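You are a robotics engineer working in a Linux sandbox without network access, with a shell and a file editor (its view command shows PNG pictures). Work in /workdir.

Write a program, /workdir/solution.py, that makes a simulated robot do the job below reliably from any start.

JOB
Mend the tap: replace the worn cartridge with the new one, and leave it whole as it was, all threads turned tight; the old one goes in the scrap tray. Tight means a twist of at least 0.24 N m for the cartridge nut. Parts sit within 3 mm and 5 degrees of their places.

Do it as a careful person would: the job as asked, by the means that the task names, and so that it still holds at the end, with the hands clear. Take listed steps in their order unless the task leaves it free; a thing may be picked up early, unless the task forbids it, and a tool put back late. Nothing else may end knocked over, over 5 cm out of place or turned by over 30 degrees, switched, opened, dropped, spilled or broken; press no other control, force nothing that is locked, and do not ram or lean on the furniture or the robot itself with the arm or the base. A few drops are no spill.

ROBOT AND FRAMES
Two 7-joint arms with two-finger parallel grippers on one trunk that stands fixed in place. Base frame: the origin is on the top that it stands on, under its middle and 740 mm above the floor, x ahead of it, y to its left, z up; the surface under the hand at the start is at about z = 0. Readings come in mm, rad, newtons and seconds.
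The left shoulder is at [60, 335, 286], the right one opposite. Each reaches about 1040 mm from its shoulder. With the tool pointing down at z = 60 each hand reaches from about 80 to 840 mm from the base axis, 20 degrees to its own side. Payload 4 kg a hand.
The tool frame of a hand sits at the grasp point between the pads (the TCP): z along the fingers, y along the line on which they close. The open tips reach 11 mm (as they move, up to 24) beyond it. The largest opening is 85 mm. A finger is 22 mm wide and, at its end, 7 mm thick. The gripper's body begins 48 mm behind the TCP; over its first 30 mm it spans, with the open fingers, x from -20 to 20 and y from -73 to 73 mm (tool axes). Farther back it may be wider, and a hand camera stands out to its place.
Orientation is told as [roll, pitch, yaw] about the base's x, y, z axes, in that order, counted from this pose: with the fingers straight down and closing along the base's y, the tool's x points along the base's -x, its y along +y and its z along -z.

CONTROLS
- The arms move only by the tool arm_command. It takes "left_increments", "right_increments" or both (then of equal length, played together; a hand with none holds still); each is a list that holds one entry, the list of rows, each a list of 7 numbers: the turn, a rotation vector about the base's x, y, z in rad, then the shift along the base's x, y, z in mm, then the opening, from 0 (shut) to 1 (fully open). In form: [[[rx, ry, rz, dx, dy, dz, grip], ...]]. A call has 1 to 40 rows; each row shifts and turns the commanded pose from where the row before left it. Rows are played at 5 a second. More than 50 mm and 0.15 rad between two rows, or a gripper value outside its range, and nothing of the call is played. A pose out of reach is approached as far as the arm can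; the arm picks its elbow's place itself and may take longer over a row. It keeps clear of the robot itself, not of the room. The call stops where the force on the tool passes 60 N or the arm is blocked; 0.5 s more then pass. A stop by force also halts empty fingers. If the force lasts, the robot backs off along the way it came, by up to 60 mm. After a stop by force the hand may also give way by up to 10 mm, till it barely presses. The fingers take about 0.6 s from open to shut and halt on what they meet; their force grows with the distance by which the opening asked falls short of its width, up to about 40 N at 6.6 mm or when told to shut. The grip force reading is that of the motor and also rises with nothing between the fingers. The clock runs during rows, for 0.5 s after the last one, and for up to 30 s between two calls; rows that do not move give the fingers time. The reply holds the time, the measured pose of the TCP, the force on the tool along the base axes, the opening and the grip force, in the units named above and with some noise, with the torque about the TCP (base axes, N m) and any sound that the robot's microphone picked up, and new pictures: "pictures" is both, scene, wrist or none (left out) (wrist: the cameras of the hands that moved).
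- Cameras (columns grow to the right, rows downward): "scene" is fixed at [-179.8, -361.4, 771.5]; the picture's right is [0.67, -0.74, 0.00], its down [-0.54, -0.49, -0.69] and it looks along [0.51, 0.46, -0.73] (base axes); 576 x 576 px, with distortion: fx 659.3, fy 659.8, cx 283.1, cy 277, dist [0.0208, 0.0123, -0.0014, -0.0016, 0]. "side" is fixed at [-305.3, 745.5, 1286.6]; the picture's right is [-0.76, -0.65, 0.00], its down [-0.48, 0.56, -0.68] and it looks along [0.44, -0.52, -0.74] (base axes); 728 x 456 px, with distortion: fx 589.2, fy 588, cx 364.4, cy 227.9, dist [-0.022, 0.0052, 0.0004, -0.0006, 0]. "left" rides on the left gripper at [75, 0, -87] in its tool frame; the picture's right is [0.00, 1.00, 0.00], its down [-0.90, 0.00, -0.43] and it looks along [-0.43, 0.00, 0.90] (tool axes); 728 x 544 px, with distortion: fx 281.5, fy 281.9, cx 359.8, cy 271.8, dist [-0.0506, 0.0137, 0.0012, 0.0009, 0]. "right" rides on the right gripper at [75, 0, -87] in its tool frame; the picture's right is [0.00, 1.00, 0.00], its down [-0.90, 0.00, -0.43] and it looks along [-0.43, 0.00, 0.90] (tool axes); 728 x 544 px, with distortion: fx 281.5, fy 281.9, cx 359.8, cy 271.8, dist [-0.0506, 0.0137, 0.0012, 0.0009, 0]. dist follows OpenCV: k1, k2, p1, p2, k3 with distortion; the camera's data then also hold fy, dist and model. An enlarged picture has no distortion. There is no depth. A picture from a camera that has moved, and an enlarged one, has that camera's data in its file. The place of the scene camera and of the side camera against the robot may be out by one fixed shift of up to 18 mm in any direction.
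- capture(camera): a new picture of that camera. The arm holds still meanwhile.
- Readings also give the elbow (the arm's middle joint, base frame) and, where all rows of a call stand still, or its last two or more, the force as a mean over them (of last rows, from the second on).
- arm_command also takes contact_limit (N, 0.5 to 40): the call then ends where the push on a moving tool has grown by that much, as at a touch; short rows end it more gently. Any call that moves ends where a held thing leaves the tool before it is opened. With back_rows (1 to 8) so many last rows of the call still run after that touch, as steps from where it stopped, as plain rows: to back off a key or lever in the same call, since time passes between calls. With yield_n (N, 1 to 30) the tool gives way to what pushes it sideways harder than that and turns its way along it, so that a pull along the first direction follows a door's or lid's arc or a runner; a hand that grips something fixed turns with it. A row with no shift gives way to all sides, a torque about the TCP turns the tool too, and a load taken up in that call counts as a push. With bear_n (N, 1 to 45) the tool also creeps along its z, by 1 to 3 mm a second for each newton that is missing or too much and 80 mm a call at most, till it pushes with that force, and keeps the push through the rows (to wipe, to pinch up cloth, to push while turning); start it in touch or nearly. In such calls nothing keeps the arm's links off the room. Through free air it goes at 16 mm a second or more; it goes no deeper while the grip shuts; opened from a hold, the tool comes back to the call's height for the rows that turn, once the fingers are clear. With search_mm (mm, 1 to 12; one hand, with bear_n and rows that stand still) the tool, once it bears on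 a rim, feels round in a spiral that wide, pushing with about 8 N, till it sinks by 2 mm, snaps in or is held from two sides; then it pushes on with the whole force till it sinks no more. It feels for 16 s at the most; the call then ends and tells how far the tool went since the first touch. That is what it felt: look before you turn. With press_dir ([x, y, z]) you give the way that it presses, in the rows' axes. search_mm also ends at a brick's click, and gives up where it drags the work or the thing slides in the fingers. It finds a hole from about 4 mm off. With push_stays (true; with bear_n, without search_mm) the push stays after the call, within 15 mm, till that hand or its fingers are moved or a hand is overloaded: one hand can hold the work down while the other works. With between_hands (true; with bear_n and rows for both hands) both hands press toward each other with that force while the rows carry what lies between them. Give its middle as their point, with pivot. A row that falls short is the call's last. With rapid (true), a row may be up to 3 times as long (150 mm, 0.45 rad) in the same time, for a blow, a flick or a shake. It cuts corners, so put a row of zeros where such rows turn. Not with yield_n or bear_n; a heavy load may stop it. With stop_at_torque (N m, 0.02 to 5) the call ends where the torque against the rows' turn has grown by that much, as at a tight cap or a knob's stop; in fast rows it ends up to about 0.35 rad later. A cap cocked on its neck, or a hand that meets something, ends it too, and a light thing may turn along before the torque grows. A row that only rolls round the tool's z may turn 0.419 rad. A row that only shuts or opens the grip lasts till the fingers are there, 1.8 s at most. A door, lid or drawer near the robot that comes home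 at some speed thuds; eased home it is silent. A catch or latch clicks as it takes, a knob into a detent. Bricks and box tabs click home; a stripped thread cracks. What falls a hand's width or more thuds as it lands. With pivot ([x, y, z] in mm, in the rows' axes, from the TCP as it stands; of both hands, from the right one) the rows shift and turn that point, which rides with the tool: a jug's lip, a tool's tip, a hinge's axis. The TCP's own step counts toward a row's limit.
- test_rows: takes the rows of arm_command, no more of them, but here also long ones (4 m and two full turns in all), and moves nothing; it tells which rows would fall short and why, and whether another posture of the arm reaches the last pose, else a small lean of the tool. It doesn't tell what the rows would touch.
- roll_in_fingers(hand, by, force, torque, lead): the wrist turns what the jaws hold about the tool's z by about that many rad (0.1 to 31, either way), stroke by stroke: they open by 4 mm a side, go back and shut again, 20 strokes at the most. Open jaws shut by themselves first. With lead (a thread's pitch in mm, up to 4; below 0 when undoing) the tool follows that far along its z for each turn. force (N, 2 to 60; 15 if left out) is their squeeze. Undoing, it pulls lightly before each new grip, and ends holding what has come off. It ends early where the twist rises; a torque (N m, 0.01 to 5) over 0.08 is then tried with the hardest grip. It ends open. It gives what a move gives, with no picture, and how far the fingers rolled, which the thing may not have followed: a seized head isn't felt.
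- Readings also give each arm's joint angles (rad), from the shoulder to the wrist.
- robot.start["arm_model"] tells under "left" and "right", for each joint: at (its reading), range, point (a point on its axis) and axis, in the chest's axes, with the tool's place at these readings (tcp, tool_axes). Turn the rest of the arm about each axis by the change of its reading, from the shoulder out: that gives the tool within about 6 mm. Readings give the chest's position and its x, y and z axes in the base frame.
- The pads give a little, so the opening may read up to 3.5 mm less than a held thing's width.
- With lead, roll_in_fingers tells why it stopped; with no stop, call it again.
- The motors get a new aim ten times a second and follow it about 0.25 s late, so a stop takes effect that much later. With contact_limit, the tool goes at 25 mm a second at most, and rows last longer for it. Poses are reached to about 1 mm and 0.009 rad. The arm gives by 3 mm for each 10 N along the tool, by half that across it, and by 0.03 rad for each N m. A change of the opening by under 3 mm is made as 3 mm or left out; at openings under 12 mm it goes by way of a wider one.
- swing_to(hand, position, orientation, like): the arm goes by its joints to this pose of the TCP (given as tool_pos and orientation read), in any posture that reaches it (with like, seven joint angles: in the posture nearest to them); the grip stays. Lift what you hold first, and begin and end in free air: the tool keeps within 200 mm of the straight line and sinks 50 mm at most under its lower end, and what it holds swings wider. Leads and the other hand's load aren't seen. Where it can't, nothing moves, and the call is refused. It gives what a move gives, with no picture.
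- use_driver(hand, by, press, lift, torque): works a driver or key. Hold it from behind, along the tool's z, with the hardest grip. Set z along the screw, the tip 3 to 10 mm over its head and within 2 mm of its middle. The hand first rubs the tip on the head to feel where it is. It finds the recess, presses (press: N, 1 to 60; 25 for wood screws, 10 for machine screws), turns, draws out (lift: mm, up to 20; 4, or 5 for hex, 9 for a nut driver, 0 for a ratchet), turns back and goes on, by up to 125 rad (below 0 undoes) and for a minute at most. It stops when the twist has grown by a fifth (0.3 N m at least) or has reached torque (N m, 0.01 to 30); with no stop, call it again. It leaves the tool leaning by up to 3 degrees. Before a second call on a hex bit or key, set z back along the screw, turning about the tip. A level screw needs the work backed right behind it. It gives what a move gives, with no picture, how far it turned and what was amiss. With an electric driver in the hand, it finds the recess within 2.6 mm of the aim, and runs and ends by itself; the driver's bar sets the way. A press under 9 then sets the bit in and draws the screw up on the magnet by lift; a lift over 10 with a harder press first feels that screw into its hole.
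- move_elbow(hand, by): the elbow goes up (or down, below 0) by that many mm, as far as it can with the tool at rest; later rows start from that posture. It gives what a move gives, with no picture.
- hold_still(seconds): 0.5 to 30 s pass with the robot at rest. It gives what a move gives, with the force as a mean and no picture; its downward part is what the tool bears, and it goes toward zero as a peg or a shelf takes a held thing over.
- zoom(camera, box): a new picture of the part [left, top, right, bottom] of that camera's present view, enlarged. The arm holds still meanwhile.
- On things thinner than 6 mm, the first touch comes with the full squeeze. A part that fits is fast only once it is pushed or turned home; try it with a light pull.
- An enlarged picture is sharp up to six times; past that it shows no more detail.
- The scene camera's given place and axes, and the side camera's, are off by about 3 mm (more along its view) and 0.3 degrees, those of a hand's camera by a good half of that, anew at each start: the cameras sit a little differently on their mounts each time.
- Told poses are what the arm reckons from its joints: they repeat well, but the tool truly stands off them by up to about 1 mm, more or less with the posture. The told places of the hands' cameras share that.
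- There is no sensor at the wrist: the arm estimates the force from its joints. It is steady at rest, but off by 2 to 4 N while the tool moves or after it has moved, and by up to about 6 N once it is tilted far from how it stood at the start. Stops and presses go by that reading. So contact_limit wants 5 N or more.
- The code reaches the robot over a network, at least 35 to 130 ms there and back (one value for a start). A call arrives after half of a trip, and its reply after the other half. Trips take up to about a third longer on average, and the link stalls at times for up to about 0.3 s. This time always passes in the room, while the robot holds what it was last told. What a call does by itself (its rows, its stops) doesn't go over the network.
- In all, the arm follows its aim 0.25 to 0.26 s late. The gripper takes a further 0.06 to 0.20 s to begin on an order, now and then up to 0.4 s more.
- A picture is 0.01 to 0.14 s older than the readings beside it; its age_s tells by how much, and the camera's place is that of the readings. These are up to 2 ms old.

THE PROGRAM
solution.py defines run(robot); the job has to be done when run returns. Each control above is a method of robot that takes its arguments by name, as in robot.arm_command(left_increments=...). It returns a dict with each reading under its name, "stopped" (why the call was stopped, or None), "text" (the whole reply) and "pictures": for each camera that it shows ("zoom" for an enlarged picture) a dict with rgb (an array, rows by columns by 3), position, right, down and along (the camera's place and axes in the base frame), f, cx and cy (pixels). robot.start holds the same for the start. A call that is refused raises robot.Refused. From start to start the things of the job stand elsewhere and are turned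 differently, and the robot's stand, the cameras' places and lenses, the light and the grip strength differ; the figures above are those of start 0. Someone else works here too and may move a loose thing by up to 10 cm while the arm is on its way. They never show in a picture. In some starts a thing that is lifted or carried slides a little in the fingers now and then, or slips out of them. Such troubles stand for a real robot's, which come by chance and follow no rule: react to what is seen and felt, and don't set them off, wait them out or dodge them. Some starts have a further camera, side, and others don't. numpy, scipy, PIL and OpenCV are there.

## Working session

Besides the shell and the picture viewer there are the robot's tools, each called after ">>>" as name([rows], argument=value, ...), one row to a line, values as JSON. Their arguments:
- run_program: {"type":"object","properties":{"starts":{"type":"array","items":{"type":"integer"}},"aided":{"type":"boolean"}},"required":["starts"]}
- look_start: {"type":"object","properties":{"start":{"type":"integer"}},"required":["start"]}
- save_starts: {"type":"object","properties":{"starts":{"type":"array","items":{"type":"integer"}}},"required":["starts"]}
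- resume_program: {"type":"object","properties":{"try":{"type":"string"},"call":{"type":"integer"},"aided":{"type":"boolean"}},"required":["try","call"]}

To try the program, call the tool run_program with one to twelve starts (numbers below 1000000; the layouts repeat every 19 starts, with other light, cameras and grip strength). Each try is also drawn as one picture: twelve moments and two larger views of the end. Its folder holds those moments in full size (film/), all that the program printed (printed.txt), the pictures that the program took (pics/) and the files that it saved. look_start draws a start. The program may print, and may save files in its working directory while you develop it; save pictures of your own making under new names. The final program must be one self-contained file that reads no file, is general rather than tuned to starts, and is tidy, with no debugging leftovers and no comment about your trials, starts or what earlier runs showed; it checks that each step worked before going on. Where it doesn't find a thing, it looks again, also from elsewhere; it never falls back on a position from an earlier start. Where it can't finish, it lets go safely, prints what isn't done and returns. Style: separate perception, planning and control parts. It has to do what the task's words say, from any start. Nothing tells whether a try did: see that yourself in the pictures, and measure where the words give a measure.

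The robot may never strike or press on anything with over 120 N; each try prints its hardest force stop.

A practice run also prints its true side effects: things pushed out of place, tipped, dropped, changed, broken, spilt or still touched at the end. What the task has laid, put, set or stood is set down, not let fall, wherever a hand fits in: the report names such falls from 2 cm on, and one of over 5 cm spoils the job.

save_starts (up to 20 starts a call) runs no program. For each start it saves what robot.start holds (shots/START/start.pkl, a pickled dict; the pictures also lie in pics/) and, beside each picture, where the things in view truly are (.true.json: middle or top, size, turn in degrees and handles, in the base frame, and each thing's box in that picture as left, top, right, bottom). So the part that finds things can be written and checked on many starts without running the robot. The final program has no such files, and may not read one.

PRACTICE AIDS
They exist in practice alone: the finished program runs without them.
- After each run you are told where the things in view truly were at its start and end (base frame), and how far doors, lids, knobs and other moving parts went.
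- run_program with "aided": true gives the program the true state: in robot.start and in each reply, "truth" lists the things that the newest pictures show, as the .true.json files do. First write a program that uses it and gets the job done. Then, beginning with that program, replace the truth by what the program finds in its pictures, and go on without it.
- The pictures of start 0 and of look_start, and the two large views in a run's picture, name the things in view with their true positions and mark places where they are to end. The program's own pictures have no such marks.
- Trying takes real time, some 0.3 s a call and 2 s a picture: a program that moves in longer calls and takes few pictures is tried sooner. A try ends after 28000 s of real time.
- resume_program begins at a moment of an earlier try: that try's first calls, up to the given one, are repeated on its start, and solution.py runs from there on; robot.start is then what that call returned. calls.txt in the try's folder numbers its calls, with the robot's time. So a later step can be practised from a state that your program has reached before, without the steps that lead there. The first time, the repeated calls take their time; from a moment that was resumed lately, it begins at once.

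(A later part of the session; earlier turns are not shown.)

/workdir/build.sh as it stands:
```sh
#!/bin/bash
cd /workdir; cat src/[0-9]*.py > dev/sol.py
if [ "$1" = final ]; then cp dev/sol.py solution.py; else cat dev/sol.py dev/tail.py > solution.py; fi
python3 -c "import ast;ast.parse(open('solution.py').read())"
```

```bash
cd /workdir && ./build.sh && cat runs/038_start71/printed.txt | cut -c1-220 | tail -40; cat dev/state.py; sed -n 1,75p dev/tail.py
```

```text
Trying again: the lever has slipped out of the fingers.
Trying again: the fingers met something on their way round the dome cover.
Trying again: the lever was not found.
Trying again: the lever has slipped out of the fingers.
Trying again: the lever was not found.
Trying again: the lever was not found.
Trying again: the lever was not found.
Trying again: the lever was not found.
Trying again: the lever was not found.
Trying again: the lever was not found.
Trying again: the lever was not found.
Could not push on the lever: it did not work in 10 tries.
real 2182s cpu 267s calls 338 mem 476 MB
import sys,time,glob,pickle,collections; sys.path[:0]=['/workdir/dev','/workdir']
from replay import *
class Un(pickle.Unpickler):
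    def persistent_load(self,k): return None if k=='robot' else getattr(sol,k)
    def find_class(self,m,n): return getattr(sol,n) if m=='devsol' else super().find_class(m,n)
def state(run,k):
    m=Mender.__new__(Mender); m.__dict__.update(Un(open(glob.glob('/workdir/runs/%s*/state%d.pkl'%(run,k))[0],'rb')).load()); return m
def why(pl,part,T,grasp):
    w=pl.world; hand,wide=T@grasp.pose,grasp.width+JAW_GAP
    c=[[round(float(w.clearance(s,hand,[part])),1) for s in gripper(round(o))] for o in (wide,grasp.width)]
    hover=backed(hand,STAND_OFF)
    return c, round(float(min(pl.room(S,wide,None,[part]) for S in line(hand,hover,20))),1), 'hov %.1f'%pl.reach.strain(hover), pl.way_out(hand,grasp.width,Load(part,inverse(grasp.pose))) is not None, 'tight %.2f'%pl.tightness(part,T,grasp)
def remap(m):
    """rebuilds the map of an old state with the present code"""
    old=m.world.table; t=TableMap()
    for v in m.panorama+[a.first_view for a in m.arms.values()]: t.add(v)
    t.lowest=np.minimum(t.lowest,old.lowest); t.modelled=old.modelled; m.world.table=t
    for s in (TRUNK,*ARM_FEET): m.world.places[s]=pose(); t.leave_out(s,pose())
    T=find_leaflet(m.tap,m.panorama,[]); m.world.places[LEAFLET]=T; t.leave_out(LEAFLET,T)
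    m.arm.reach.barred=[]; return m
def mapim(m):
    h=m.world.table.ceiling; im=cv2.applyColorMap(np.clip(h/400*255,0,255).astype(np.uint8),cv2.COLORMAP_JET); im=cv2.resize(im,None,fx=3,fy=3,interpolation=0)
    for sh,T in m.world.others():
        for p in carry(T,sh.skin): cv2.circle(im,(int((p[1]+900)*.3),int((p[0]+300)*.3)),0,(255,255,255))
    return im[::-1,::-1]

# ---------------------------------------------------------------- development only
import sys as _sys, time as _time, pickle as _pickle, traceback as _tb
np.set_printoptions(precision=2, suppress=True, linewidth=220)
import builtins as _b
_log = open('log.txt', 'w')
def print(*a, **k):
    k.pop('file', None); _b.print(*a, file=_log, flush=True, **k)
    if a and isinstance(a[0], str) and a[0].startswith(('Could', 'The tap', 'real', 'Trace', 'Trying')): _b.print(*[str(x)[-300:] for x in a])
FOOT0, FOOT1 = ARM_FEET
_G = globals(); _n = [0]; _ctx = {}
def _name(s): return next((k for k in ('LEVER','DOME','NUT','NEW','WORN','SLAB','BLOCK','TRAY','SPOUT','BODY','TRUNK','LEAFLET','FOOT0','FOOT1','OTHER_HAND') if _G[k] is s), '?')
def _P(T): return '(%.2f %.2f %.2f|y%.1f t%.1f)' % (*T[:3,3], np.degrees(yaw_of(T)), np.degrees(min(tilt_of(T),np.pi-tilt_of(T)) if T[2,2]<-.999 else tilt_of(T)))
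def _draw(view, shape, T, others):
    im = np.ascontiguousarray(np.clip(view.rgb,0,255).astype(np.uint8))
    e = seen_edges(view, shape, T, others, 9)
    for u, v in view.project(carry(T, e[:, :3])): cv2.circle(im, (int(u*8), int(v*8)), 12, (0,255,0), -1, cv2.LINE_AA, 3)
    return im
def _wrap_loc(fn):
    f = _G[fn]
    def g(part, *a, **k):
        t0=_time.time(); r = f(part, *a, **k); _n[0] += 1
        views = [x for x in a if isinstance(x, View)] or [x for x in a if isinstance(x, list) and x and isinstance(x[0], View)][0]
        others = next((x for x in a if isinstance(x, list) and x and isinstance(x[0], tuple)), [])
        extra = ''
        if fn == 'locate_held':
            h0, h1 = inverse(views[0].hand) @ a[0], inverse(views[0].hand) @ r.pose
            extra = 'moved %s %s' % (carry(h1,part.pivot)-carry(h0,part.pivot), np.degrees(rotation_between(h0, h1)))
        print('  #%d %s %s %s s=%.2f %s [%.1fs]' % (_n[0], fn[7:], _name(part), _P(r.pose), r.support, extra, _time.time()-t0))
        cv2.imwrite('f%02d_%s_%s.jpg' % (_n[0], fn[7:], _name(part)), np.hstack([cv2.resize(_draw(v, part, r.pose, others), (546,408), interpolation=cv2.INTER_AREA) for v in views])[..., ::-1], [1, 80])
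        _pickle.dump(dict(fn=fn, part=_name(part), args=[x for x in a if isinstance(x, np.ndarray) or (isinstance(x,list) and x and isinstance(x[0],(int,float)))], others=[(_name(s), T) for s, T in others], views=[v._src for v in views], result=tuple(r)), open('f%02d.pkl' % _n[0], 'wb'))
        return r
    _G[fn] = g
for _f in ('locate_standing','locate_near','locate_held','locate_anyhow'): _wrap_loc(_f)
_vi = View.__init__
def _vinit(self, picture, slant, balance=1.0, opening=None):
    _vi(self, picture, slant, balance, opening)
    self._src = dict(picture={k: v for k, v in picture.items() if k != 'rgb'}, slant=slant, balance=balance, opening=opening, jpg=cv2.imencode('.jpg', picture['rgb'], [1, 96])[1])
View.__init__ = _vinit
_call = Arm.call
def _c(self, control, **a):
    r = _call(self, control, **a); _ctx['calls'] = _ctx.get('calls', 0) + 1
    ex = [l for l in self.reading['text'].split('\n') if l and not l.startswith(('left_','right_','t:','chest','stop')) and 'joints allow' not in l]
    opts = {k: v for k, v in a.items() if 'increments' not in k and k != 'hand'}
    if opts or r or ex or VERBOSE:
        print('    t%.0f %s %s %s w%.1f F%s q%s %s %s' % (self.reading['t'], self.side[0] + ' ' + control[:4], opts, _P(self.pose), self.opening, self.read('wrist_force'), self.read('joint angles'), (r or '')[:100], [e[:150] for e in ex] or ''))
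    return r
Arm.call = _c
def _wrap_m(cls, fn, show):
    f = getattr(cls, fn)
    def g(self, *a, **k):
        t0=_time.time(); r = f(self, *a, **k); print(' ', fn, show(self, a, r), '[%.1fs]' % (_time.time()-t0)); return r
    setattr(cls, fn, g)
_wrap_m(Planner, 'grasp', lambda s, a, r: (_name(a[0]), r and ('w%.0f p%.0f c%.1f' % (r.width, np.degrees(r.pitch), r.cost), _P(s.world.places[a[0]] @ r.pose))))
_wrap_m(Planner, 'parking', lambda s, a, r: (len(r), sorted({(round(t.pose[0,3]), round(t.pose[1,3]), round(float(t.cost),1)) for t in r}, key=lambda x: x[2])[:3]))
_wrap_m(Mender, 'lower_to', lambda s, a, r: '%.2f %s' % (r, _P(s.arm.pose @ s.arm.load.pose)))
def _map(s):
    h = s.world.table.ceiling; im = cv2.applyColorMap(np.clip(h/400*255,0,255).astype(np.uint8), cv2.COLORMAP_JET); im = cv2.resize(im, None, fx=4, fy=4, interpolation=0)
    for sh, T in s.world.others():
        for p in carry(T, sh.skin): cv2.circle(im, (int((p[1]+900)*.4), int((p[0]+300)*.4)), 0, (255,255,255))
    for a in s.arms.values():
        cv2.line(im, *[(int((p[1]+900)*.4), int((p[0]+300)*.4)) for p in (a.reach.shoulder, a.pose[:3,3])], (255,0,255), 2)
    cv2.imwrite('map.png', im[::-1, ::-1])
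    return s.arm.side, _P(s.tap), {_name(k): _P(T) for k, T in s.world.others() if _name(k) in ('TRAY','BLOCK','NEW','SPOUT','LEAFLET')}
_wrap_m(Mender, 'survey', lambda s, a, r: _map(s))
_travel = Mender.travel
def _tr(self, goal, *onward):
    t0 = _time.time(); r = _travel(self, goal, *onward)
    if not r: print('  travel failed', _P(self.arm.pose), '->', _P(goal), 'routes', len(list(itertools.islice(self.planner.routes(self.arm.pose, goal, self.arm.opening, self.arm.load), 4))), _ctx.get('test', '')[:200], '[%.1fs]' % (_time.time()-t0))
    return r
Mender.travel = _tr
_cal = calibrate
def calibrate(s):
    r = _cal(s); print('  calibrate', len(s), r[0][:3,3], np.degrees(rotation_between(pose(), r[0])), r[1], '%.2f' % r[2]); return r
class _Pk(_pickle.Pickler):
```

```bash
cd /workdir && grep -n "" runs/038_start71/log.txt | sed -n '/== step 7/,$p' | cut -c1-230 | head -150
```

```text
328:== step 7 done (push on the dome cover) call 369 t=671
329:  grasp ('LEVER', None) [0.0s]
330:  parking (95, [(454, -444, 0.5), (494, -484, 0.8), (454, -524, 0.9)]) [0.0s]
331:  grasp ('LEVER', ('w45 p135 c0.0', '(142.65 -141.01 26.19|y-86.3 t137.9)')) [0.5s]
332:    t676 r arm_ {} (140.32 -100.37 69.99|y-86.4 t137.8) w60.2 F[1.7 0.5 0.4] q[-1.45 -0.85 -2.64  1.87 -0.1   1.19  0.49]  
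333:    t677 r arm_ {} (140.22 -100.37 70.29|y-86.4 t137.8) w60.2 F[1.6 0.5 0.4] q[-1.45 -0.85 -2.64  1.87 -0.1   1.19  0.49]  
334:  #39 near LEVER (143.42 -151.38 26.26|y100.9 t175.4) s=0.65  [0.1s]
335:    t678 r arm_ {} (141.84 -119.59 49.71|y-86.4 t139.5) w60.2 F[ 0.4  0.5 -0.2] q[-1.48 -0.86 -2.67  1.96 -0.11  1.07  0.51]  
336:    t680 r arm_ {'contact_limit': 9} (142.13 -141.00 26.62|y-86.4 t139.8) w60.2 F[1.4 1.4 1.3] q[-1.48 -0.89 -2.67  2.03 -0.13  0.95  0.52]  
337:    t681 r arm_ {} (143.15 -140.39 25.71|y-87.0 t139.5) w60.2 F[ 2.5  1.2 -1.3] q[-1.49 -0.9  -2.67  2.02 -0.13  0.96  0.53]  
338:    t682 r arm_ {} (142.34 -141.20 25.81|y-86.5 t139.8) w60.2 F[ 1.7 -0.1 -0.2] q[-1.48 -0.9  -2.67  2.03 -0.13  0.95  0.53]  
339:    t683 r arm_ {} (142.44 -141.10 25.81|y-86.5 t139.6) w44.5 F[ 2.4 -0.2 -1.4] q[-1.48 -0.9  -2.67  2.03 -0.13  0.95  0.53]  
340:    t686 r arm_ {} (142.64 -141.10 85.71|y-86.5 t139.8) w44.5 F[ 0.8  1.5 -2. ] q[-1.45 -0.75 -2.62  2.02 -0.07  1.1   0.52]  
341:  #40 held LEVER (143.81 -151.92 85.45|y100.8 t175.9) s=0.68 moved [-0.41  0.06  0.71] [ 0.05 -0.46  0.19] [0.2s]
342:  travel failed (143.05 -140.98 85.27|y-86.4 t139.6) -> (502.15 -551.93 63.46|y-82.9 t121.0) routes 4 right hand would fall short: row 9, 10, 11, 12, 13, 14, 15, 16, 17, 18, 19, 20, 21, 22, 23, 24, 25, 26, 27, 28, 29, 30, 31, 
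343:    t699 r arm_ {} (559.77 -461.04 63.41|y67.2 t121.0) w44.5 F[1.1 1.2 0.2] q[-2.5  -1.6  -1.68  1.14 -0.51  1.42 -1.62]  
344:  #41 held LEVER (559.20 -463.00 53.25|y-114.4 t76.2) s=0.64 moved [ 0.33  0.04 -0.18] [0.04 0.34 0.04] [0.3s]
345:    t702 r arm_ {'contact_limit': 12} (540.44 -508.43 43.72|y67.1 t121.6) w44.5 F[-0.6  2.2  1.1] q[-2.53 -1.62 -1.72  1.26 -0.53  1.28 -1.57]  
346:  #42 held LEVER (539.66 -509.99 33.01|y-114.4 t76.6) s=0.60 moved [0.03 0.04 0.02] [ 0.02 -0.01 -0.08] [0.2s]
347:    t703 r arm_ {} (539.68 -509.70 44.36|y67.1 t121.1) w44.5 F[0.1 2.9 0.7] q[-2.53 -1.62 -1.72  1.26 -0.53  1.27 -1.58]  
348:    t704 r arm_ {} (540.08 -508.60 43.76|y67.2 t121.2) w44.5 F[-0.3  2.7  0.3] q[-2.53 -1.62 -1.72  1.26 -0.53  1.28 -1.58]  
349:    t706 r arm_ {'contact_limit': 6} (540.47 -509.20 32.46|y67.1 t121.6) w44.5 F[2.  3.8 4.8] q[-2.53 -1.63 -1.73  1.25 -0.54  1.27 -1.58]  
350:  lower_to 0.19 (539.73 -510.58 21.90|y-114.4 t76.8) [2.5s]
351:    t707 r arm_ {} (540.78 -509.20 30.46|y66.8 t121.4) w60.8 F[0.9 2.4 2.2] q[-2.54 -1.64 -1.73  1.24 -0.54  1.28 -1.59]  
352:    t708 r arm_ {} (560.98 -462.30 62.16|y66.8 t121.4) w60.8 F[0.8 1.4 0.3] q[-2.51 -1.59 -1.7   1.13 -0.51  1.43 -1.62]  
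353:    t709 r arm_ {} (560.88 -462.30 62.06|y66.8 t121.4) w85.0 F[0.6 1.5 0.3] q[-2.51 -1.59 -1.7   1.13 -0.51  1.43 -1.62]  
354:    t712 r move {'by': 300} (560.88 -462.40 62.26|y66.8 t121.4) w85.0 F[1.1 0.7 1.3] q[-2.88 -1.2  -2.88  1.15  0.61  1.43 -2.35]  ['right hand out of reach, approached as far as the arm can: row 1']
355:    t717 r arm_ {} (533.52 -525.12 144.93|y20.4 t0.0) w85.0 F[4.  3.2 0.6] q[-3.05 -0.81 -2.19  1.5  -0.69  1.2  -1.81]  
356:    t718 r move {'by': 300} (534.32 -523.84 145.01|y20.5 t0.2) w85.0 F[3.9 2.9 0.3] q[-3.05 -0.81 -2.19  1.5  -0.69  1.2  -1.81]  ['right hand out of reach, approached as far as the arm can: row 1']
357:    t723 r arm_ {} (533.43 -524.39 144.81|y157.9 t0.1) w85.0 F[1.4 0.1 1.2] q[-3.06 -0.8  -2.21  1.49 -0.66  1.19  0.57]  
358:    t724 r move {'by': 300} (533.92 -524.15 145.03|y157.8 t0.2) w85.0 F[1.4 0.1 1.3] q[-3.06 -0.8  -2.21  1.49 -0.66  1.19  0.57]  ['right hand out of reach, approached as far as the arm can: row 1']
359:    t728 r arm_ {} (533.55 -524.30 144.43|y-87.2 t0.0) w85.0 F[ 2.1  0.6 -1.1] q[-3.06 -0.8  -2.2   1.5  -0.67  1.19  2.58]  
360:  #43 anyhow LEVER (548.84 -548.35 37.35|y-46.4 t156.1) s=0.24  [21.8s]
361:    t750 r move {'by': 300} (533.85 -523.82 145.00|y-87.3 t0.0) w85.0 F[ 2.1  0.7 -1.1] q[-3.06 -0.8  -2.2   1.5  -0.67  1.19  2.58]  ['right hand out of reach, approached as far as the arm can: row 1']
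362:    t758 r arm_ {} (356.78 -185.88 330.20|y69.2 t0.2) w85.0 F[ 0.5  1.1 -0.4] q[-1.72 -0.8  -1.11  1.71 -0.73  1.8  -1.36]  
363:    t761 r move {'by': 300} (357.47 -186.34 329.95|y69.2 t0.1) w85.0 F[ 0.4  0.  -2.7] q[-1.7  -0.17 -1.92  1.71 -0.17  1.38 -2.12]  ['right hand out of reach, approached as far as the arm can: row 1']
364:    t766 r arm_ {} (357.07 -185.70 330.15|y-152.5 t0.0) w85.0 F[ 3.   2.1 -0.5] q[-1.94 -0.11 -2.23  1.71 -0.08  1.37  0.2 ]  
365:    t770 r arm_ {} (355.01 -186.14 330.12|y-15.3 t0.3) w85.0 F[0.2 0.  1.1] q[-2.07 -0.08 -2.4   1.72 -0.06  1.36  2.56]  
366:  travel failed (355.60 -186.14 330.01|y-15.3 t0.1) -> (545.72 -568.32 145.00|y16.6 t0.0) routes 4 right hand would fall short: row 26 (row 26: joint 1 at its end (1 is at the shoulder); short by 12.0 mm and 0.017 rad; another
367:  travel failed (355.60 -186.14 330.01|y-15.3 t0.1) -> (545.72 -568.32 145.00|y154.1 t0.0) routes 4 right hand would fall short: row 32 (row 32: joint 1 at its end (1 is at the shoulder); short by 17.0 mm and 0.017 rad; anothe
368:    t783 r arm_ {} (546.40 -568.34 145.70|y-91.4 t0.3) w85.0 F[1.3 0.4 0. ] q[-0.85  0.83 -0.76  1.37  0.58  1.17  1.58]  
369:    t785 r move {'by': 300} (546.05 -568.20 145.25|y-91.6 t0.2) w85.0 F[ 1.2 -0.9 -0.7] q[-0.54  0.7  -0.13  1.39  0.1   1.06  1.93]  ['right hand out of reach, approached as far as the arm can: row 1']
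370:    t792 r arm_ {} (581.53 -598.44 144.95|y38.3 t0.0) w85.0 F[-0.5 -0.3  0.8] q[-0.08  0.9   0.84  1.22 -0.65  1.29 -1.57]  
371:    t794 r move {'by': 300} (581.76 -598.73 145.37|y38.6 t0.1) w85.0 F[ 0.3  0.6 -0.1] q[-0.31  0.8   0.33  1.21 -0.26  1.17 -1.82]  ['right hand out of reach, approached as far as the arm can: row 1']
372:    t798 r arm_ {} (581.80 -598.06 145.06|y153.0 t0.0) w85.0 F[ 2.2  1.2 -0.8] q[-0.55  0.8  -0.15  1.19  0.12  1.16 -0.08]  
373:    t803 r arm_ {} (581.79 -598.12 144.78|y-69.6 t0.0) w85.0 F[ 1.1 -1.7  1.8] q[-0.81  0.91 -0.73  1.18  0.59  1.25  2.03]  
374:  #44 anyhow LEVER (567.99 -597.40 26.79|y-149.8 t91.9) s=0.21  [21.4s]
375:    t826 r move {'by': 300} (581.68 -597.93 144.96|y-69.6 t0.1) w85.0 F[ 0.6 -0.3 -0.6] q[-0.67  0.83 -0.39  1.19  0.31  1.18  2.2 ]  ['right hand out of reach, approached as far as the arm can: row 1']
376:    t832 r arm_ {} (357.12 -185.93 329.06|y138.6 t0.1) w85.0 F[ 2.1  3.7 -0.8] q[ 0.28  0.06 -0.18  1.73  0.01  1.35 -1.19]  
377:    t837 r arm_ {} (355.24 -183.67 330.32|y-84.2 t0.3) w85.0 F[ 1.2  1.6 -0.4] q[ 0.19  0.07 -0.29  1.72  0.03  1.36  1.19]  
378:    t843 r arm_ {} (-59.70 190.94 379.81|y168.7 t0.0) w85.0 F[1.8 1.2 0.6] q[ 1.85  0.56  0.12  0.86 -0.06  1.72 -1.96]  
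379:  travel failed (-59.52 191.29 379.89|y168.6 t0.1) -> (508.88 -639.41 380.00|y-99.8 t0.0) routes 0 every row is in reach [0.2s]
380:  travel failed (-59.52 191.29 379.89|y168.6 t0.1) -> (-4.96 -42.35 380.00|y-76.9 t0.0) routes 0 every row is in reach [0.5s]
381:  travel failed (-59.52 191.29 379.89|y168.6 t0.1) -> (603.20 -334.50 380.00|y-65.4 t0.0) routes 0 every row is in reach [0.2s]
382:Trying again: the lever was not found.
383:    t845 r arm_ {} (-59.22 191.19 379.89|y168.7 t0.1) w85.0 F[1.8 1.2 0.5] q[ 1.85  0.56  0.12  0.86 -0.06  1.72 -1.96]  
384:    t846 r arm_ {} (-59.32 191.39 381.09|y168.7 t0.0) w85.0 F[1.7 0.9 0.1] q[ 1.85  0.56  0.12  0.86 -0.06  1.73 -1.96]  
385:    t847 r arm_ {} (-59.42 191.39 380.89|y168.7 t0.1) w85.0 F[1.8 0.8 0.1] q[ 1.85  0.56  0.12  0.86 -0.06  1.73 -1.96]  
386:  travel failed (-59.42 191.39 380.89|y168.7 t0.1) -> (533.72 -524.32 145.00|y20.5 t0.0) routes 0 every row is in reach [0.2s]
387:  travel failed (-59.42 191.39 380.89|y168.7 t0.1) -> (533.72 -524.32 145.00|y158.0 t0.0) routes 0 every row is in reach [0.2s]
388:  travel failed (-59.42 191.39 380.89|y168.7 t0.1) -> (533.72 -524.32 145.00|y-87.4 t0.0) routes 0 every row is in reach [0.2s]
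389:    t852 r arm_ {} (356.65 -186.70 329.59|y69.0 t0.4) w85.0 F[ 2.3  0.2 -0.2] q[ 1.03  0.05  0.63  1.75 -0.04  1.36 -2.33]  
390:    t857 r arm_ {} (356.00 -185.16 329.86|y-152.8 t0.0) w85.0 F[0.7 1.8 1.9] q[ 0.89  0.05  0.46  1.74 -0.02  1.36  0.05]  
391:    t862 r arm_ {} (356.28 -185.23 330.56|y-15.6 t0.1) w85.0 F[1.9 1.7 0. ] q[ 0.74  0.04  0.31  1.74 -0.02  1.35  2.44]  
392:    t870 r arm_ {} (485.33 -567.91 144.75|y151.3 t0.0) w85.0 F[1.8 2.1 0.8] q[ 0.08  0.76  1.02  1.63 -0.7   1.15  0.62]  
393:    t872 r move {'by': 300} (486.05 -568.47 145.22|y151.4 t0.2) w85.0 F[0.2 2.1 0.5] q[-0.27  0.6   0.38  1.62 -0.26  0.97  0.23]  ['right hand out of reach, approached as far as the arm can: row 1']
394:    t875 r arm_ {} (546.26 -567.85 144.02|y-159.8 t0.2) w85.0 F[ 0.2  0.2 -0.1] q[-0.38  0.69  0.14  1.4  -0.11  1.06  0.89]  
395:    t878 r arm_ {} (544.57 -567.34 145.88|y-91.5 t0.1) w85.0 F[ 1.3 -0.7 -1.6] q[-0.56  0.7  -0.17  1.4   0.13  1.05  1.9 ]  
396:  #45 anyhow LEVER (544.33 -559.37 24.43|y-49.2 t176.1) s=0.60  [21.9s]
397:  grasp ('LEVER', None) [0.0s]
398:  parking (93, [(454, -444, 0.5), (494, -484, 0.8), (454, -524, 0.9)]) [0.0s]
399:  grasp ('LEVER', ('w45 p135 c0.4', '(545.01 -569.84 27.75|y93.3 t136.5)')) [1.0s]
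400:    t908 r arm_ {} (544.30 -612.04 71.01|y93.3 t136.6) w85.0 F[ 2.3 -0.7 -2.3] q[-0.72  1.26  0.25  0.71 -0.72  1.8  -0.55]  
401:    t909 r arm_ {} (544.20 -611.94 70.81|y93.3 t136.6) w61.1 F[ 1.9 -0.5 -2.1] q[-0.72  1.26  0.25  0.72 -0.72  1.8  -0.55]  
402:  #46 near LEVER (544.55 -558.38 25.34|y-48.3 t176.0) s=0.69  [0.1s]
403:    t910 r arm_ {} (546.20 -590.53 51.46|y94.2 t138.1) w61.1 F[ 0.8  0.6 -1. ] q[-0.68  1.24  0.26  0.81 -0.7   1.72 -0.53]  
404:    t912 r arm_ {'contact_limit': 9} (545.40 -568.73 26.66|y94.2 t138.1) w61.1 F[ 1.7 -1.  -0.6] q[-0.65  1.24  0.25  0.91 -0.71  1.63 -0.49]  
405:    t913 r arm_ {} (545.21 -568.73 26.86|y94.2 t138.0) w61.1 F[ 1.8  0.1 -0.6] q[-0.65  1.24  0.25  0.9  -0.7   1.64 -0.5 ]  
406:    t914 r arm_ {} (545.40 -568.83 28.06|y94.3 t138.1) w61.1 F[ 1.2  0.4 -0.8] q[-0.65  1.24  0.25  0.91 -0.71  1.63 -0.49]  
407:    t916 r arm_ {} (545.30 -568.83 27.96|y94.3 t138.1) w44.5 F[ 1.   0.5 -0.6] q[-0.65  1.24  0.25  0.91 -0.71  1.63 -0.49]  
408:    t918 r arm_ {} (546.10 -569.03 87.66|y94.3 t138.1) w44.5 F[ 2.1  1.1 -2.5] q[-0.64  1.15  0.28  0.9  -0.71  1.72 -0.53]  
409:  #47 held LEVER (545.58 -558.82 84.95|y-48.4 t176.0) s=0.55 moved [-0.19 -0.   -0.15] [ 0.02  0.05 -0.07] [0.3s]
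410:    t924 r arm_ {} (550.25 -521.16 86.19|y37.5 t121.1) w0.0 F[1.2 0.  0.7] q[ 0.18  1.46  0.97  0.63 -0.14  1.9  -2.1 ] stopped in row 21 (right hand): the held thing left the tool; the commanded pose is now the measured 
411:Trying again: the lever has slipped out of the fingers.
412:    t925 r arm_ {} (550.15 -521.16 85.99|y37.5 t121.1) w30.1 F[1.2 0.  0.9] q[ 0.18  1.46  0.97  0.63 -0.14  1.9  -2.1 ]  
413:    t926 r arm_ {} (571.05 -504.16 103.69|y37.7 t121.3) w30.1 F[-0.3  1.8  0.8] q[ 0.11  1.46  0.8   0.42 -0.01  2.05 -2.16]  ['right hand out of reach, approached as far as the arm can: row 3 (row 3: joint 6 at its end (1 is 
414:    t927 r arm_ {} (571.35 -504.06 103.39|y37.8 t121.3) w85.0 F[-0.3  2.2  0.7] q[ 0.11  1.46  0.8   0.42 -0.01  2.05 -2.16]  
415:  travel failed (571.35 -504.06 103.39|y37.8 t121.3) -> (356.90 -185.52 329.49|y69.4 t0.3) routes 4 right hand would fall short: row 2, 3, 4, 5, 6, 7, 8 (row 2: joint 6 at its end (1 is at the shoulder); short by 27.0 mm and 0
416:  travel failed (571.35 -504.06 103.39|y37.8 t121.3) -> (356.90 -185.77 330.45|y-152.8 t0.0) routes 4 right hand would fall short: row 2, 3, 4, 5, 6, 7, 8 (row 2: joint 6 at its end (1 is at the shoulder); short by 27.0 mm and
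417:  travel failed (571.35 -504.06 103.39|y37.8 t121.3) -> (356.02 -185.27 329.92|y-15.5 t0.0) routes 4 right hand would fall short: row 2, 3, 4, 5, 6, 7, 8, 9, 10 (row 2: joint 6 at its end (1 is at the shoulder); short by 56.0 
418:  travel failed (571.35 -504.06 103.39|y37.8 t121.3) -> (357.53 -185.29 329.36|y138.4 t0.2) routes 4 right hand would fall short: row 2, 3, 4, 5, 6, 7, 8 (row 2: joint 6 at its end (1 is at the shoulder); short by 27.0 mm and 
419:  travel failed (571.35 -504.06 103.39|y37.8 t121.3) -> (356.46 -184.59 330.63|y-84.2 t0.0) routes 4 right hand would fall short: row 1, 2, 3, 4, 5, 6, 7, 8 (row 1: joint 6 at its end (1 is at the shoulder); short by 27.0 mm a
420:  travel failed (571.35 -504.06 103.39|y37.8 t121.3) -> (-59.49 191.38 380.00|y168.5 t0.0) routes 0 right hand would fall short: row 1, 2, 3, 4, 5, 6, 7, 8 (row 1: joint 6 at its end (1 is at the shoulder); short by 27.0 mm an
421:  travel failed (571.35 -504.06 103.39|y37.8 t121.3) -> (508.88 -639.41 380.00|y31.0 t0.0) routes 4 right hand would fall short: row 2, 3, 4, 5, 6, 7, 8, 9, 10 (row 2: joint 6 at its end (1 is at the shoulder); short by 27.0 m
422:  travel failed (571.35 -504.06 103.39|y37.8 t121.3) -> (215.39 56.96 380.00|y134.2 t0.0) routes 4 right hand would fall short: row 2, 3, 4, 5, 6, 7, 8, 9, 10 (row 2: joint 6 at its end (1 is at the shoulder); short by 27.0 mm
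423:  travel failed (571.35 -504.06 103.39|y37.8 t121.3) -> (310.80 -503.89 380.00|y-99.8 t0.0) routes 4 right hand would fall short: row 1, 2, 3, 4, 5, 6, 7, 8, 9, 10 (row 1: joint 6 at its end (1 is at the shoulder); short by 27
424:Trying again: the lever was not found.
425:    t940 r arm_ {} (571.35 -504.06 103.39|y37.8 t121.3) w85.0 F[-0.3  2.3  0.7] q[ 0.11  1.46  0.8   0.42 -0.01  2.05 -2.16]  
426:    t941 r arm_ {} (574.44 -501.26 106.20|y38.3 t121.6) w85.0 F[0.  2.8 0.3] q[ 0.13  1.46  0.86  0.42 -0.06  2.05 -2.15]  ['right hand out of reach, approached as far as the arm can: row 1 (row 1: joint 6 at its end (1 is at 
427:    t942 r arm_ {} (574.44 -501.46 106.30|y38.2 t121.6) w85.0 F[0.  2.8 0.3] q[ 0.13  1.46  0.86  0.42 -0.05  2.05 -2.15]  
428:  travel failed (574.44 -501.46 106.30|y38.2 t121.6) -> (356.90 -185.52 329.49|y69.4 t0.3) routes 4 right hand would fall short: row 2, 3, 4, 5, 6, 7, 8 (row 2: joint 6 at its end (1 is at the shoulder); short by 27.0 mm and 0
429:  travel failed (574.44 -501.46 106.30|y38.2 t121.6) -> (356.90 -185.77 330.45|y-152.8 t0.0) routes 4 right hand would fall short: row 2, 3, 4, 5, 6, 7, 8 (row 2: joint 6 at its end (1 is at the shoulder); short by 27.0 mm and
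430:  travel failed (574.44 -501.46 106.30|y38.2 t121.6) -> (356.02 -185.27 329.92|y-15.5 t0.0) routes 4 right hand would fall short: row 2, 3, 4, 5, 6, 7, 8, 9, 10 (row 2: joint 6 at its end (1 is at the shoulder); short by 55.0 
431:  travel failed (574.44 -501.46 106.30|y38.2 t121.6) -> (357.53 -185.29 329.36|y138.4 t0.2) routes 4 right hand would fall short: row 2, 3, 4, 5, 6, 7, 8 (row 2: joint 6 at its end (1 is at the shoulder); short by 27.0 mm and 
432:  travel failed (574.44 -501.46 106.30|y38.2 t121.6) -> (356.46 -184.59 330.63|y-84.2 t0.0) routes 4 right hand would fall short: row 1, 2, 3, 4, 5, 6, 7, 8 (row 1: joint 6 at its end (1 is at the shoulder); short by 27.0 mm a
433:  travel failed (574.44 -501.46 106.30|y38.2 t121.6) -> (-59.49 191.38 380.00|y-76.9 t0.0) routes 0 right hand would fall short: row 1, 2, 3, 4, 5, 6, 7, 8 (row 1: joint 6 at its end (1 is at the shoulder); short by 27.0 mm an
434:  travel failed (574.44 -501.46 106.30|y38.2 t121.6) -> (409.84 -571.65 380.00|y-99.8 t0.0) routes 4 right hand would fall short: row 1, 2, 3, 4, 5, 6, 7, 8, 9, 10 (row 1: joint 6 at its end (1 is at the shoulder); short by 27
435:  travel failed (574.44 -501.46 106.30|y38.2 t121.6) -> (579.08 -494.08 380.00|y48.2 t0.0) routes 4 right hand would fall short: row 2, 3, 4, 5, 6, 7, 8, 9, 10 (row 2: joint 6 at its end (1 is at the shoulder); short by 27.0 m
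436:  travel failed (574.44 -501.46 106.30|y38.2 t121.6) -> (84.42 -35.25 380.00|y-94.1 t0.0) routes 4 right hand would fall short: row 2, 3, 4, 5, 6, 7, 8, 9, 10, 11, 12, 13 (row 2: joint 6 at its end (1 is at the shoulder); shor
437:Trying again: the lever was not found.
438:    t954 r arm_ {} (574.44 -501.46 106.20|y38.2 t121.6) w85.0 F[0.1 2.8 0.3] q[ 0.13  1.46  0.86  0.42 -0.05  2.05 -2.15]  
439:    t955 r arm_ {} (576.54 -499.75 109.40|y38.7 t122.0) w85.0 F[2.1 3.2 2.2] q[ 0.14  1.45  0.86  0.43 -0.05  2.04 -2.15]  ['right hand out of reach, approached as far as the arm can: row 1 (row 1: joint 6 at its end (1 is at 
440:    t956 r arm_ {} (576.74 -499.45 109.20|y38.7 t122.0) w85.0 F[2.3 3.2 2.1] q[ 0.14  1.46  0.86  0.43 -0.05  2.04 -2.15]  
441:  travel failed (576.74 -499.45 109.20|y38.7 t122.0) -> (356.90 -185.52 329.49|y69.4 t0.3) routes 4 right hand would fall short: row 2, 3, 4, 5, 6, 7, 8 (row 2: joint 6 at its end (1 is at the shoulder); short by 26.0 mm and 0
442:  travel failed (576.74 -499.45 109.20|y38.7 t122.0) -> (356.90 -185.77 330.45|y-152.8 t0.0) routes 4 right hand would fall short: row 2, 3, 4, 5, 6, 7, 8 (row 2: joint 6 at its end (1 is at the shoulder); short by 27.0 mm and
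443:  travel failed (576.74 -499.45 109.20|y38.7 t122.0) -> (356.02 -185.27 329.92|y-15.5 t0.0) routes 4 right hand would fall short: row 2, 3, 4, 5, 6, 7, 8, 9, 10 (row 2: joint 6 at its end (1 is at the shoulder); short by 54.0 
444:  travel failed (576.74 -499.45 109.20|y38.7 t122.0) -> (357.53 -185.29 329.36|y138.4 t0.2) routes 4 right hand would fall short: row 2, 3, 4, 5, 6, 7, 8 (row 2: joint 6 at its end (1 is at the shoulder); short by 26.0 mm and 
445:  travel failed (576.74 -499.45 109.20|y38.7 t122.0) -> (356.46 -184.59 330.63|y-84.2 t0.0) routes 4 right hand would fall short: row 1, 2, 3, 4, 5, 6, 7, 8 (row 1: joint 6 at its end (1 is at the shoulder); short by 27.0 mm a
446:  travel failed (576.74 -499.45 109.20|y38.7 t122.0) -> (579.08 -494.08 380.00|y-82.6 t0.0) routes 4 right hand would fall short: row 1, 2, 3, 4, 5, 6, 7, 8, 9, 10, 11, 12 (row 1: joint 6 at its end (1 is at the shoulder); sho
447:  travel failed (576.74 -499.45 109.20|y38.7 t122.0) -> (92.91 84.45 380.00|y151.4 t0.0) routes 4 right hand would fall short: row 2, 3, 4, 5, 6, 7, 8, 9, 10 (row 2: joint 6 at its end (1 is at the shoulder); short by 26.0 mm 
448:  travel failed (576.74 -499.45 109.20|y38.7 t122.0) -> (310.80 -503.89 380.00|y145.6 t0.0) routes 4 right hand would fall short: row 2, 3, 4, 5, 6, 7, 8, 9, 10 (row 2: joint 6 at its end (1 is at the shoulder); short by 26.0 
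449:  travel failed (576.74 -499.45 109.20|y38.7 t122.0) -> (603.20 -334.50 380.00|y65.4 t0.0) routes 4 right hand would fall short: row 2, 3, 4, 5, 6, 7, 8, 9, 10 (row 2: joint 6 at its end (1 is at the shoulder); short by 26.0 m
450:Trying again: the lever was not found.
451:    t969 r arm_ {} (576.84 -499.45 109.30|y38.7 t122.0) w85.0 F[2.4 3.2 2. ] q[ 0.14  1.46  0.86  0.43 -0.05  2.04 -2.15]  
452:    t970 r arm_ {} (580.14 -496.15 112.20|y38.8 t122.4) w85.0 F[1.3 3.1 1.8] q[ 0.13  1.45  0.86  0.41 -0.06  2.05 -2.15]  ['right hand out of reach, approached as far as the arm can: row 1 (row 1: joint 6 at its end (1 is at 
453:    t971 r arm_ {} (579.84 -496.65 111.80|y38.8 t122.4) w85.0 F[0.9 3.3 1.1] q[ 0.13  1.46  0.86  0.41 -0.06  2.05 -2.15]  
454:  travel failed (579.84 -496.65 111.80|y38.8 t122.4) -> (356.90 -185.52 329.49|y69.4 t0.3) routes 4 right hand would fall short: row 2, 3, 4, 5, 6, 7, 8 (row 2: joint 6 at its end (1 is at the shoulder); short by 26.0 mm and 0
455:  travel failed (579.84 -496.65 111.80|y38.8 t122.4) -> (356.90 -185.77 330.45|y-152.8 t0.0) routes 4 right hand would fall short: row 2, 3, 4, 5, 6, 7, 8 (row 2: joint 6 at its end (1 is at the shoulder); short by 26.0 mm and
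456:  travel failed (579.84 -496.65 111.80|y38.8 t122.4) -> (356.02 -185.27 329.92|y-15.5 t0.0) routes 4 right hand would fall short: row 2, 3, 4, 5, 6, 7, 8, 9, 10 (row 2: joint 6 at its end (1 is at the shoulder); short by 53.0 
457:  travel failed (579.84 -496.65 111.80|y38.8 t122.4) -> (357.53 -185.29 329.36|y138.4 t0.2) routes 4 right hand would fall short: row 2, 3, 4, 5, 6, 7, 8 (row 2: joint 6 at its end (1 is at the shoulder); short by 26.0 mm and 
458:  travel failed (579.84 -496.65 111.80|y38.8 t122.4) -> (356.46 -184.59 330.63|y-84.2 t0.0) routes 4 right hand would fall short: row 1, 2, 3, 4, 5, 6, 7, 8 (row 1: joint 6 at its end (1 is at the shoulder); short by 26.0 mm a
459:  travel failed (579.84 -496.65 111.80|y38.8 t122.4) -> (508.88 -639.41 380.00|y145.6 t0.0) routes 4 right hand would fall short: row 1, 2, 3, 4, 5, 6, 7, 8, 9 (row 1: joint 6 at its end (1 is at the shoulder); short by 5.0 mm
460:  travel failed (579.84 -496.65 111.80|y38.8 t122.4) -> (84.42 -35.25 380.00|y151.4 t0.0) routes 4 right hand would fall short: row 1, 2, 3, 4, 5, 6, 7, 8, 9 (row 1: joint 6 at its end (1 is at the shoulder); short by 5.0 mm a
461:  travel failed (579.84 -496.65 111.80|y38.8 t122.4) -> (215.39 56.96 380.00|y3.3 t0.0) routes 4 right hand would fall short: row 1, 2, 3, 4, 5, 6, 7, 8, 9, 10, 11, 12, 13, 14, 15 (row 1: joint 6 at its end (1 is at the should
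462:  travel failed (579.84 -496.65 111.80|y38.8 t122.4) -> (579.08 -174.92 380.00|y-48.2 t0.0) routes 4 right hand would fall short: row 1, 2, 3, 4, 5, 6, 7, 8, 9, 10, 11, 12, 13, 14 (row 1: joint 6 at its end (1 is at the should
463:Trying again: the lever was not found.
464:    t985 r arm_ {} (579.84 -496.65 111.90|y38.8 t122.4) w85.0 F[0.8 3.2 1.3] q[ 0.13  1.46  0.86  0.41 -0.06  2.05 -2.15]  
465:    t986 r arm_ {} (587.33 -488.74 119.61|y40.4 t122.9) w85.0 F[0.5 0.1 1.8] q[ 0.12  1.42  0.64  0.39  0.14  2.05 -2.2 ]  ['right hand out of reach, approached as far as the arm can: row 2 (row 2: joint 6 at its end (1 is at 
466:    t986 r arm_ {} (587.33 -488.74 119.61|y40.4 t122.9) w85.0 F[0.5 0.1 1.8] q[ 0.12  1.42  0.64  0.39  0.14  2.05 -2.2 ]  
467:  travel failed (587.33 -488.74 119.61|y40.4 t122.9) -> (356.90 -185.52 329.49|y69.4 t0.3) routes 4 right hand would fall short: row 1, 2, 3, 4, 5, 6, 7 (row 1: joint 6 at its end (1 is at the shoulder); short by 5.0 mm and 0.
468:  travel failed (587.33 -488.74 119.61|y40.4 t122.9) -> (356.90 -185.77 330.45|y-152.8 t0.0) routes 4 right hand would fall short: row 2, 3, 4, 5, 6, 7, 8 (row 2: joint 6 at its end (1 is at the shoulder); short by 25.0 mm and
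469:  travel failed (587.33 -488.74 119.61|y40.4 t122.9) -> (356.02 -185.27 329.92|y-15.5 t0.0) routes 4 right hand would fall short: row 2, 3, 4, 5, 6, 7, 8, 9, 10 (row 2: joint 6 at its end (1 is at the shoulder); short by 52.0 
470:  travel failed (587.33 -488.74 119.61|y40.4 t122.9) -> (357.53 -185.29 329.36|y138.4 t0.2) routes 4 right hand would fall short: row 1, 2, 3, 4, 5, 6, 7 (row 1: joint 6 at its end (1 is at the shoulder); short by 5.0 mm and 0
471:  travel failed (587.33 -488.74 119.61|y40.4 t122.9) -> (356.46 -184.59 330.63|y-84.2 t0.0) routes 4 right hand would fall short: row 1, 2, 3, 4, 5, 6, 7, 8 (row 1: joint 6 at its end (1 is at the shoulder); short by 25.0 mm a
472:  travel failed (587.33 -488.74 119.61|y40.4 t122.9) -> (409.84 -571.65 380.00|y31.0 t0.0) routes 4 right hand would fall short: row 2, 3, 4, 5, 6, 7, 8, 9 (row 2: joint 6 at its end (1 is at the shoulder); short by 27.0 mm an
473:  travel failed (587.33 -488.74 119.61|y40.4 t122.9) -> (92.91 84.45 380.00|y20.5 t0.0) routes 4 right hand would fall short: row 2, 3, 4, 5, 6, 7, 8, 9, 10, 11, 12, 13, 14, 15, 16, 17 (row 2: joint 6 at its end (1 is at the s
474:  travel failed (587.33 -488.74 119.61|y40.4 t122.9) -> (508.88 -29.59 380.00|y99.8 t0.0) routes 4 right hand would fall short: row 2, 3, 4, 5, 6, 7, 8, 9 (row 2: joint 6 at its end (1 is at the shoulder); short by 27.0 mm and
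475:  travel failed (587.33 -488.74 119.61|y40.4 t122.9) -> (603.20 -334.50 380.00|y180.0 t0.0) routes 4 right hand would fall short: row 2, 3, 4, 5, 6, 7, 8, 9 (row 2: joint 6 at its end (1 is at the shoulder); short by 27.0 mm a
476:Trying again: the lever was not found.
477:    t1000 r arm_ {} (587.33 -488.74 119.61|y40.4 t122.9) w85.0 F[0.5 0.  1.8] q[ 0.12  1.42  0.64  0.39  0.14  2.05 -2.2 ]  
```

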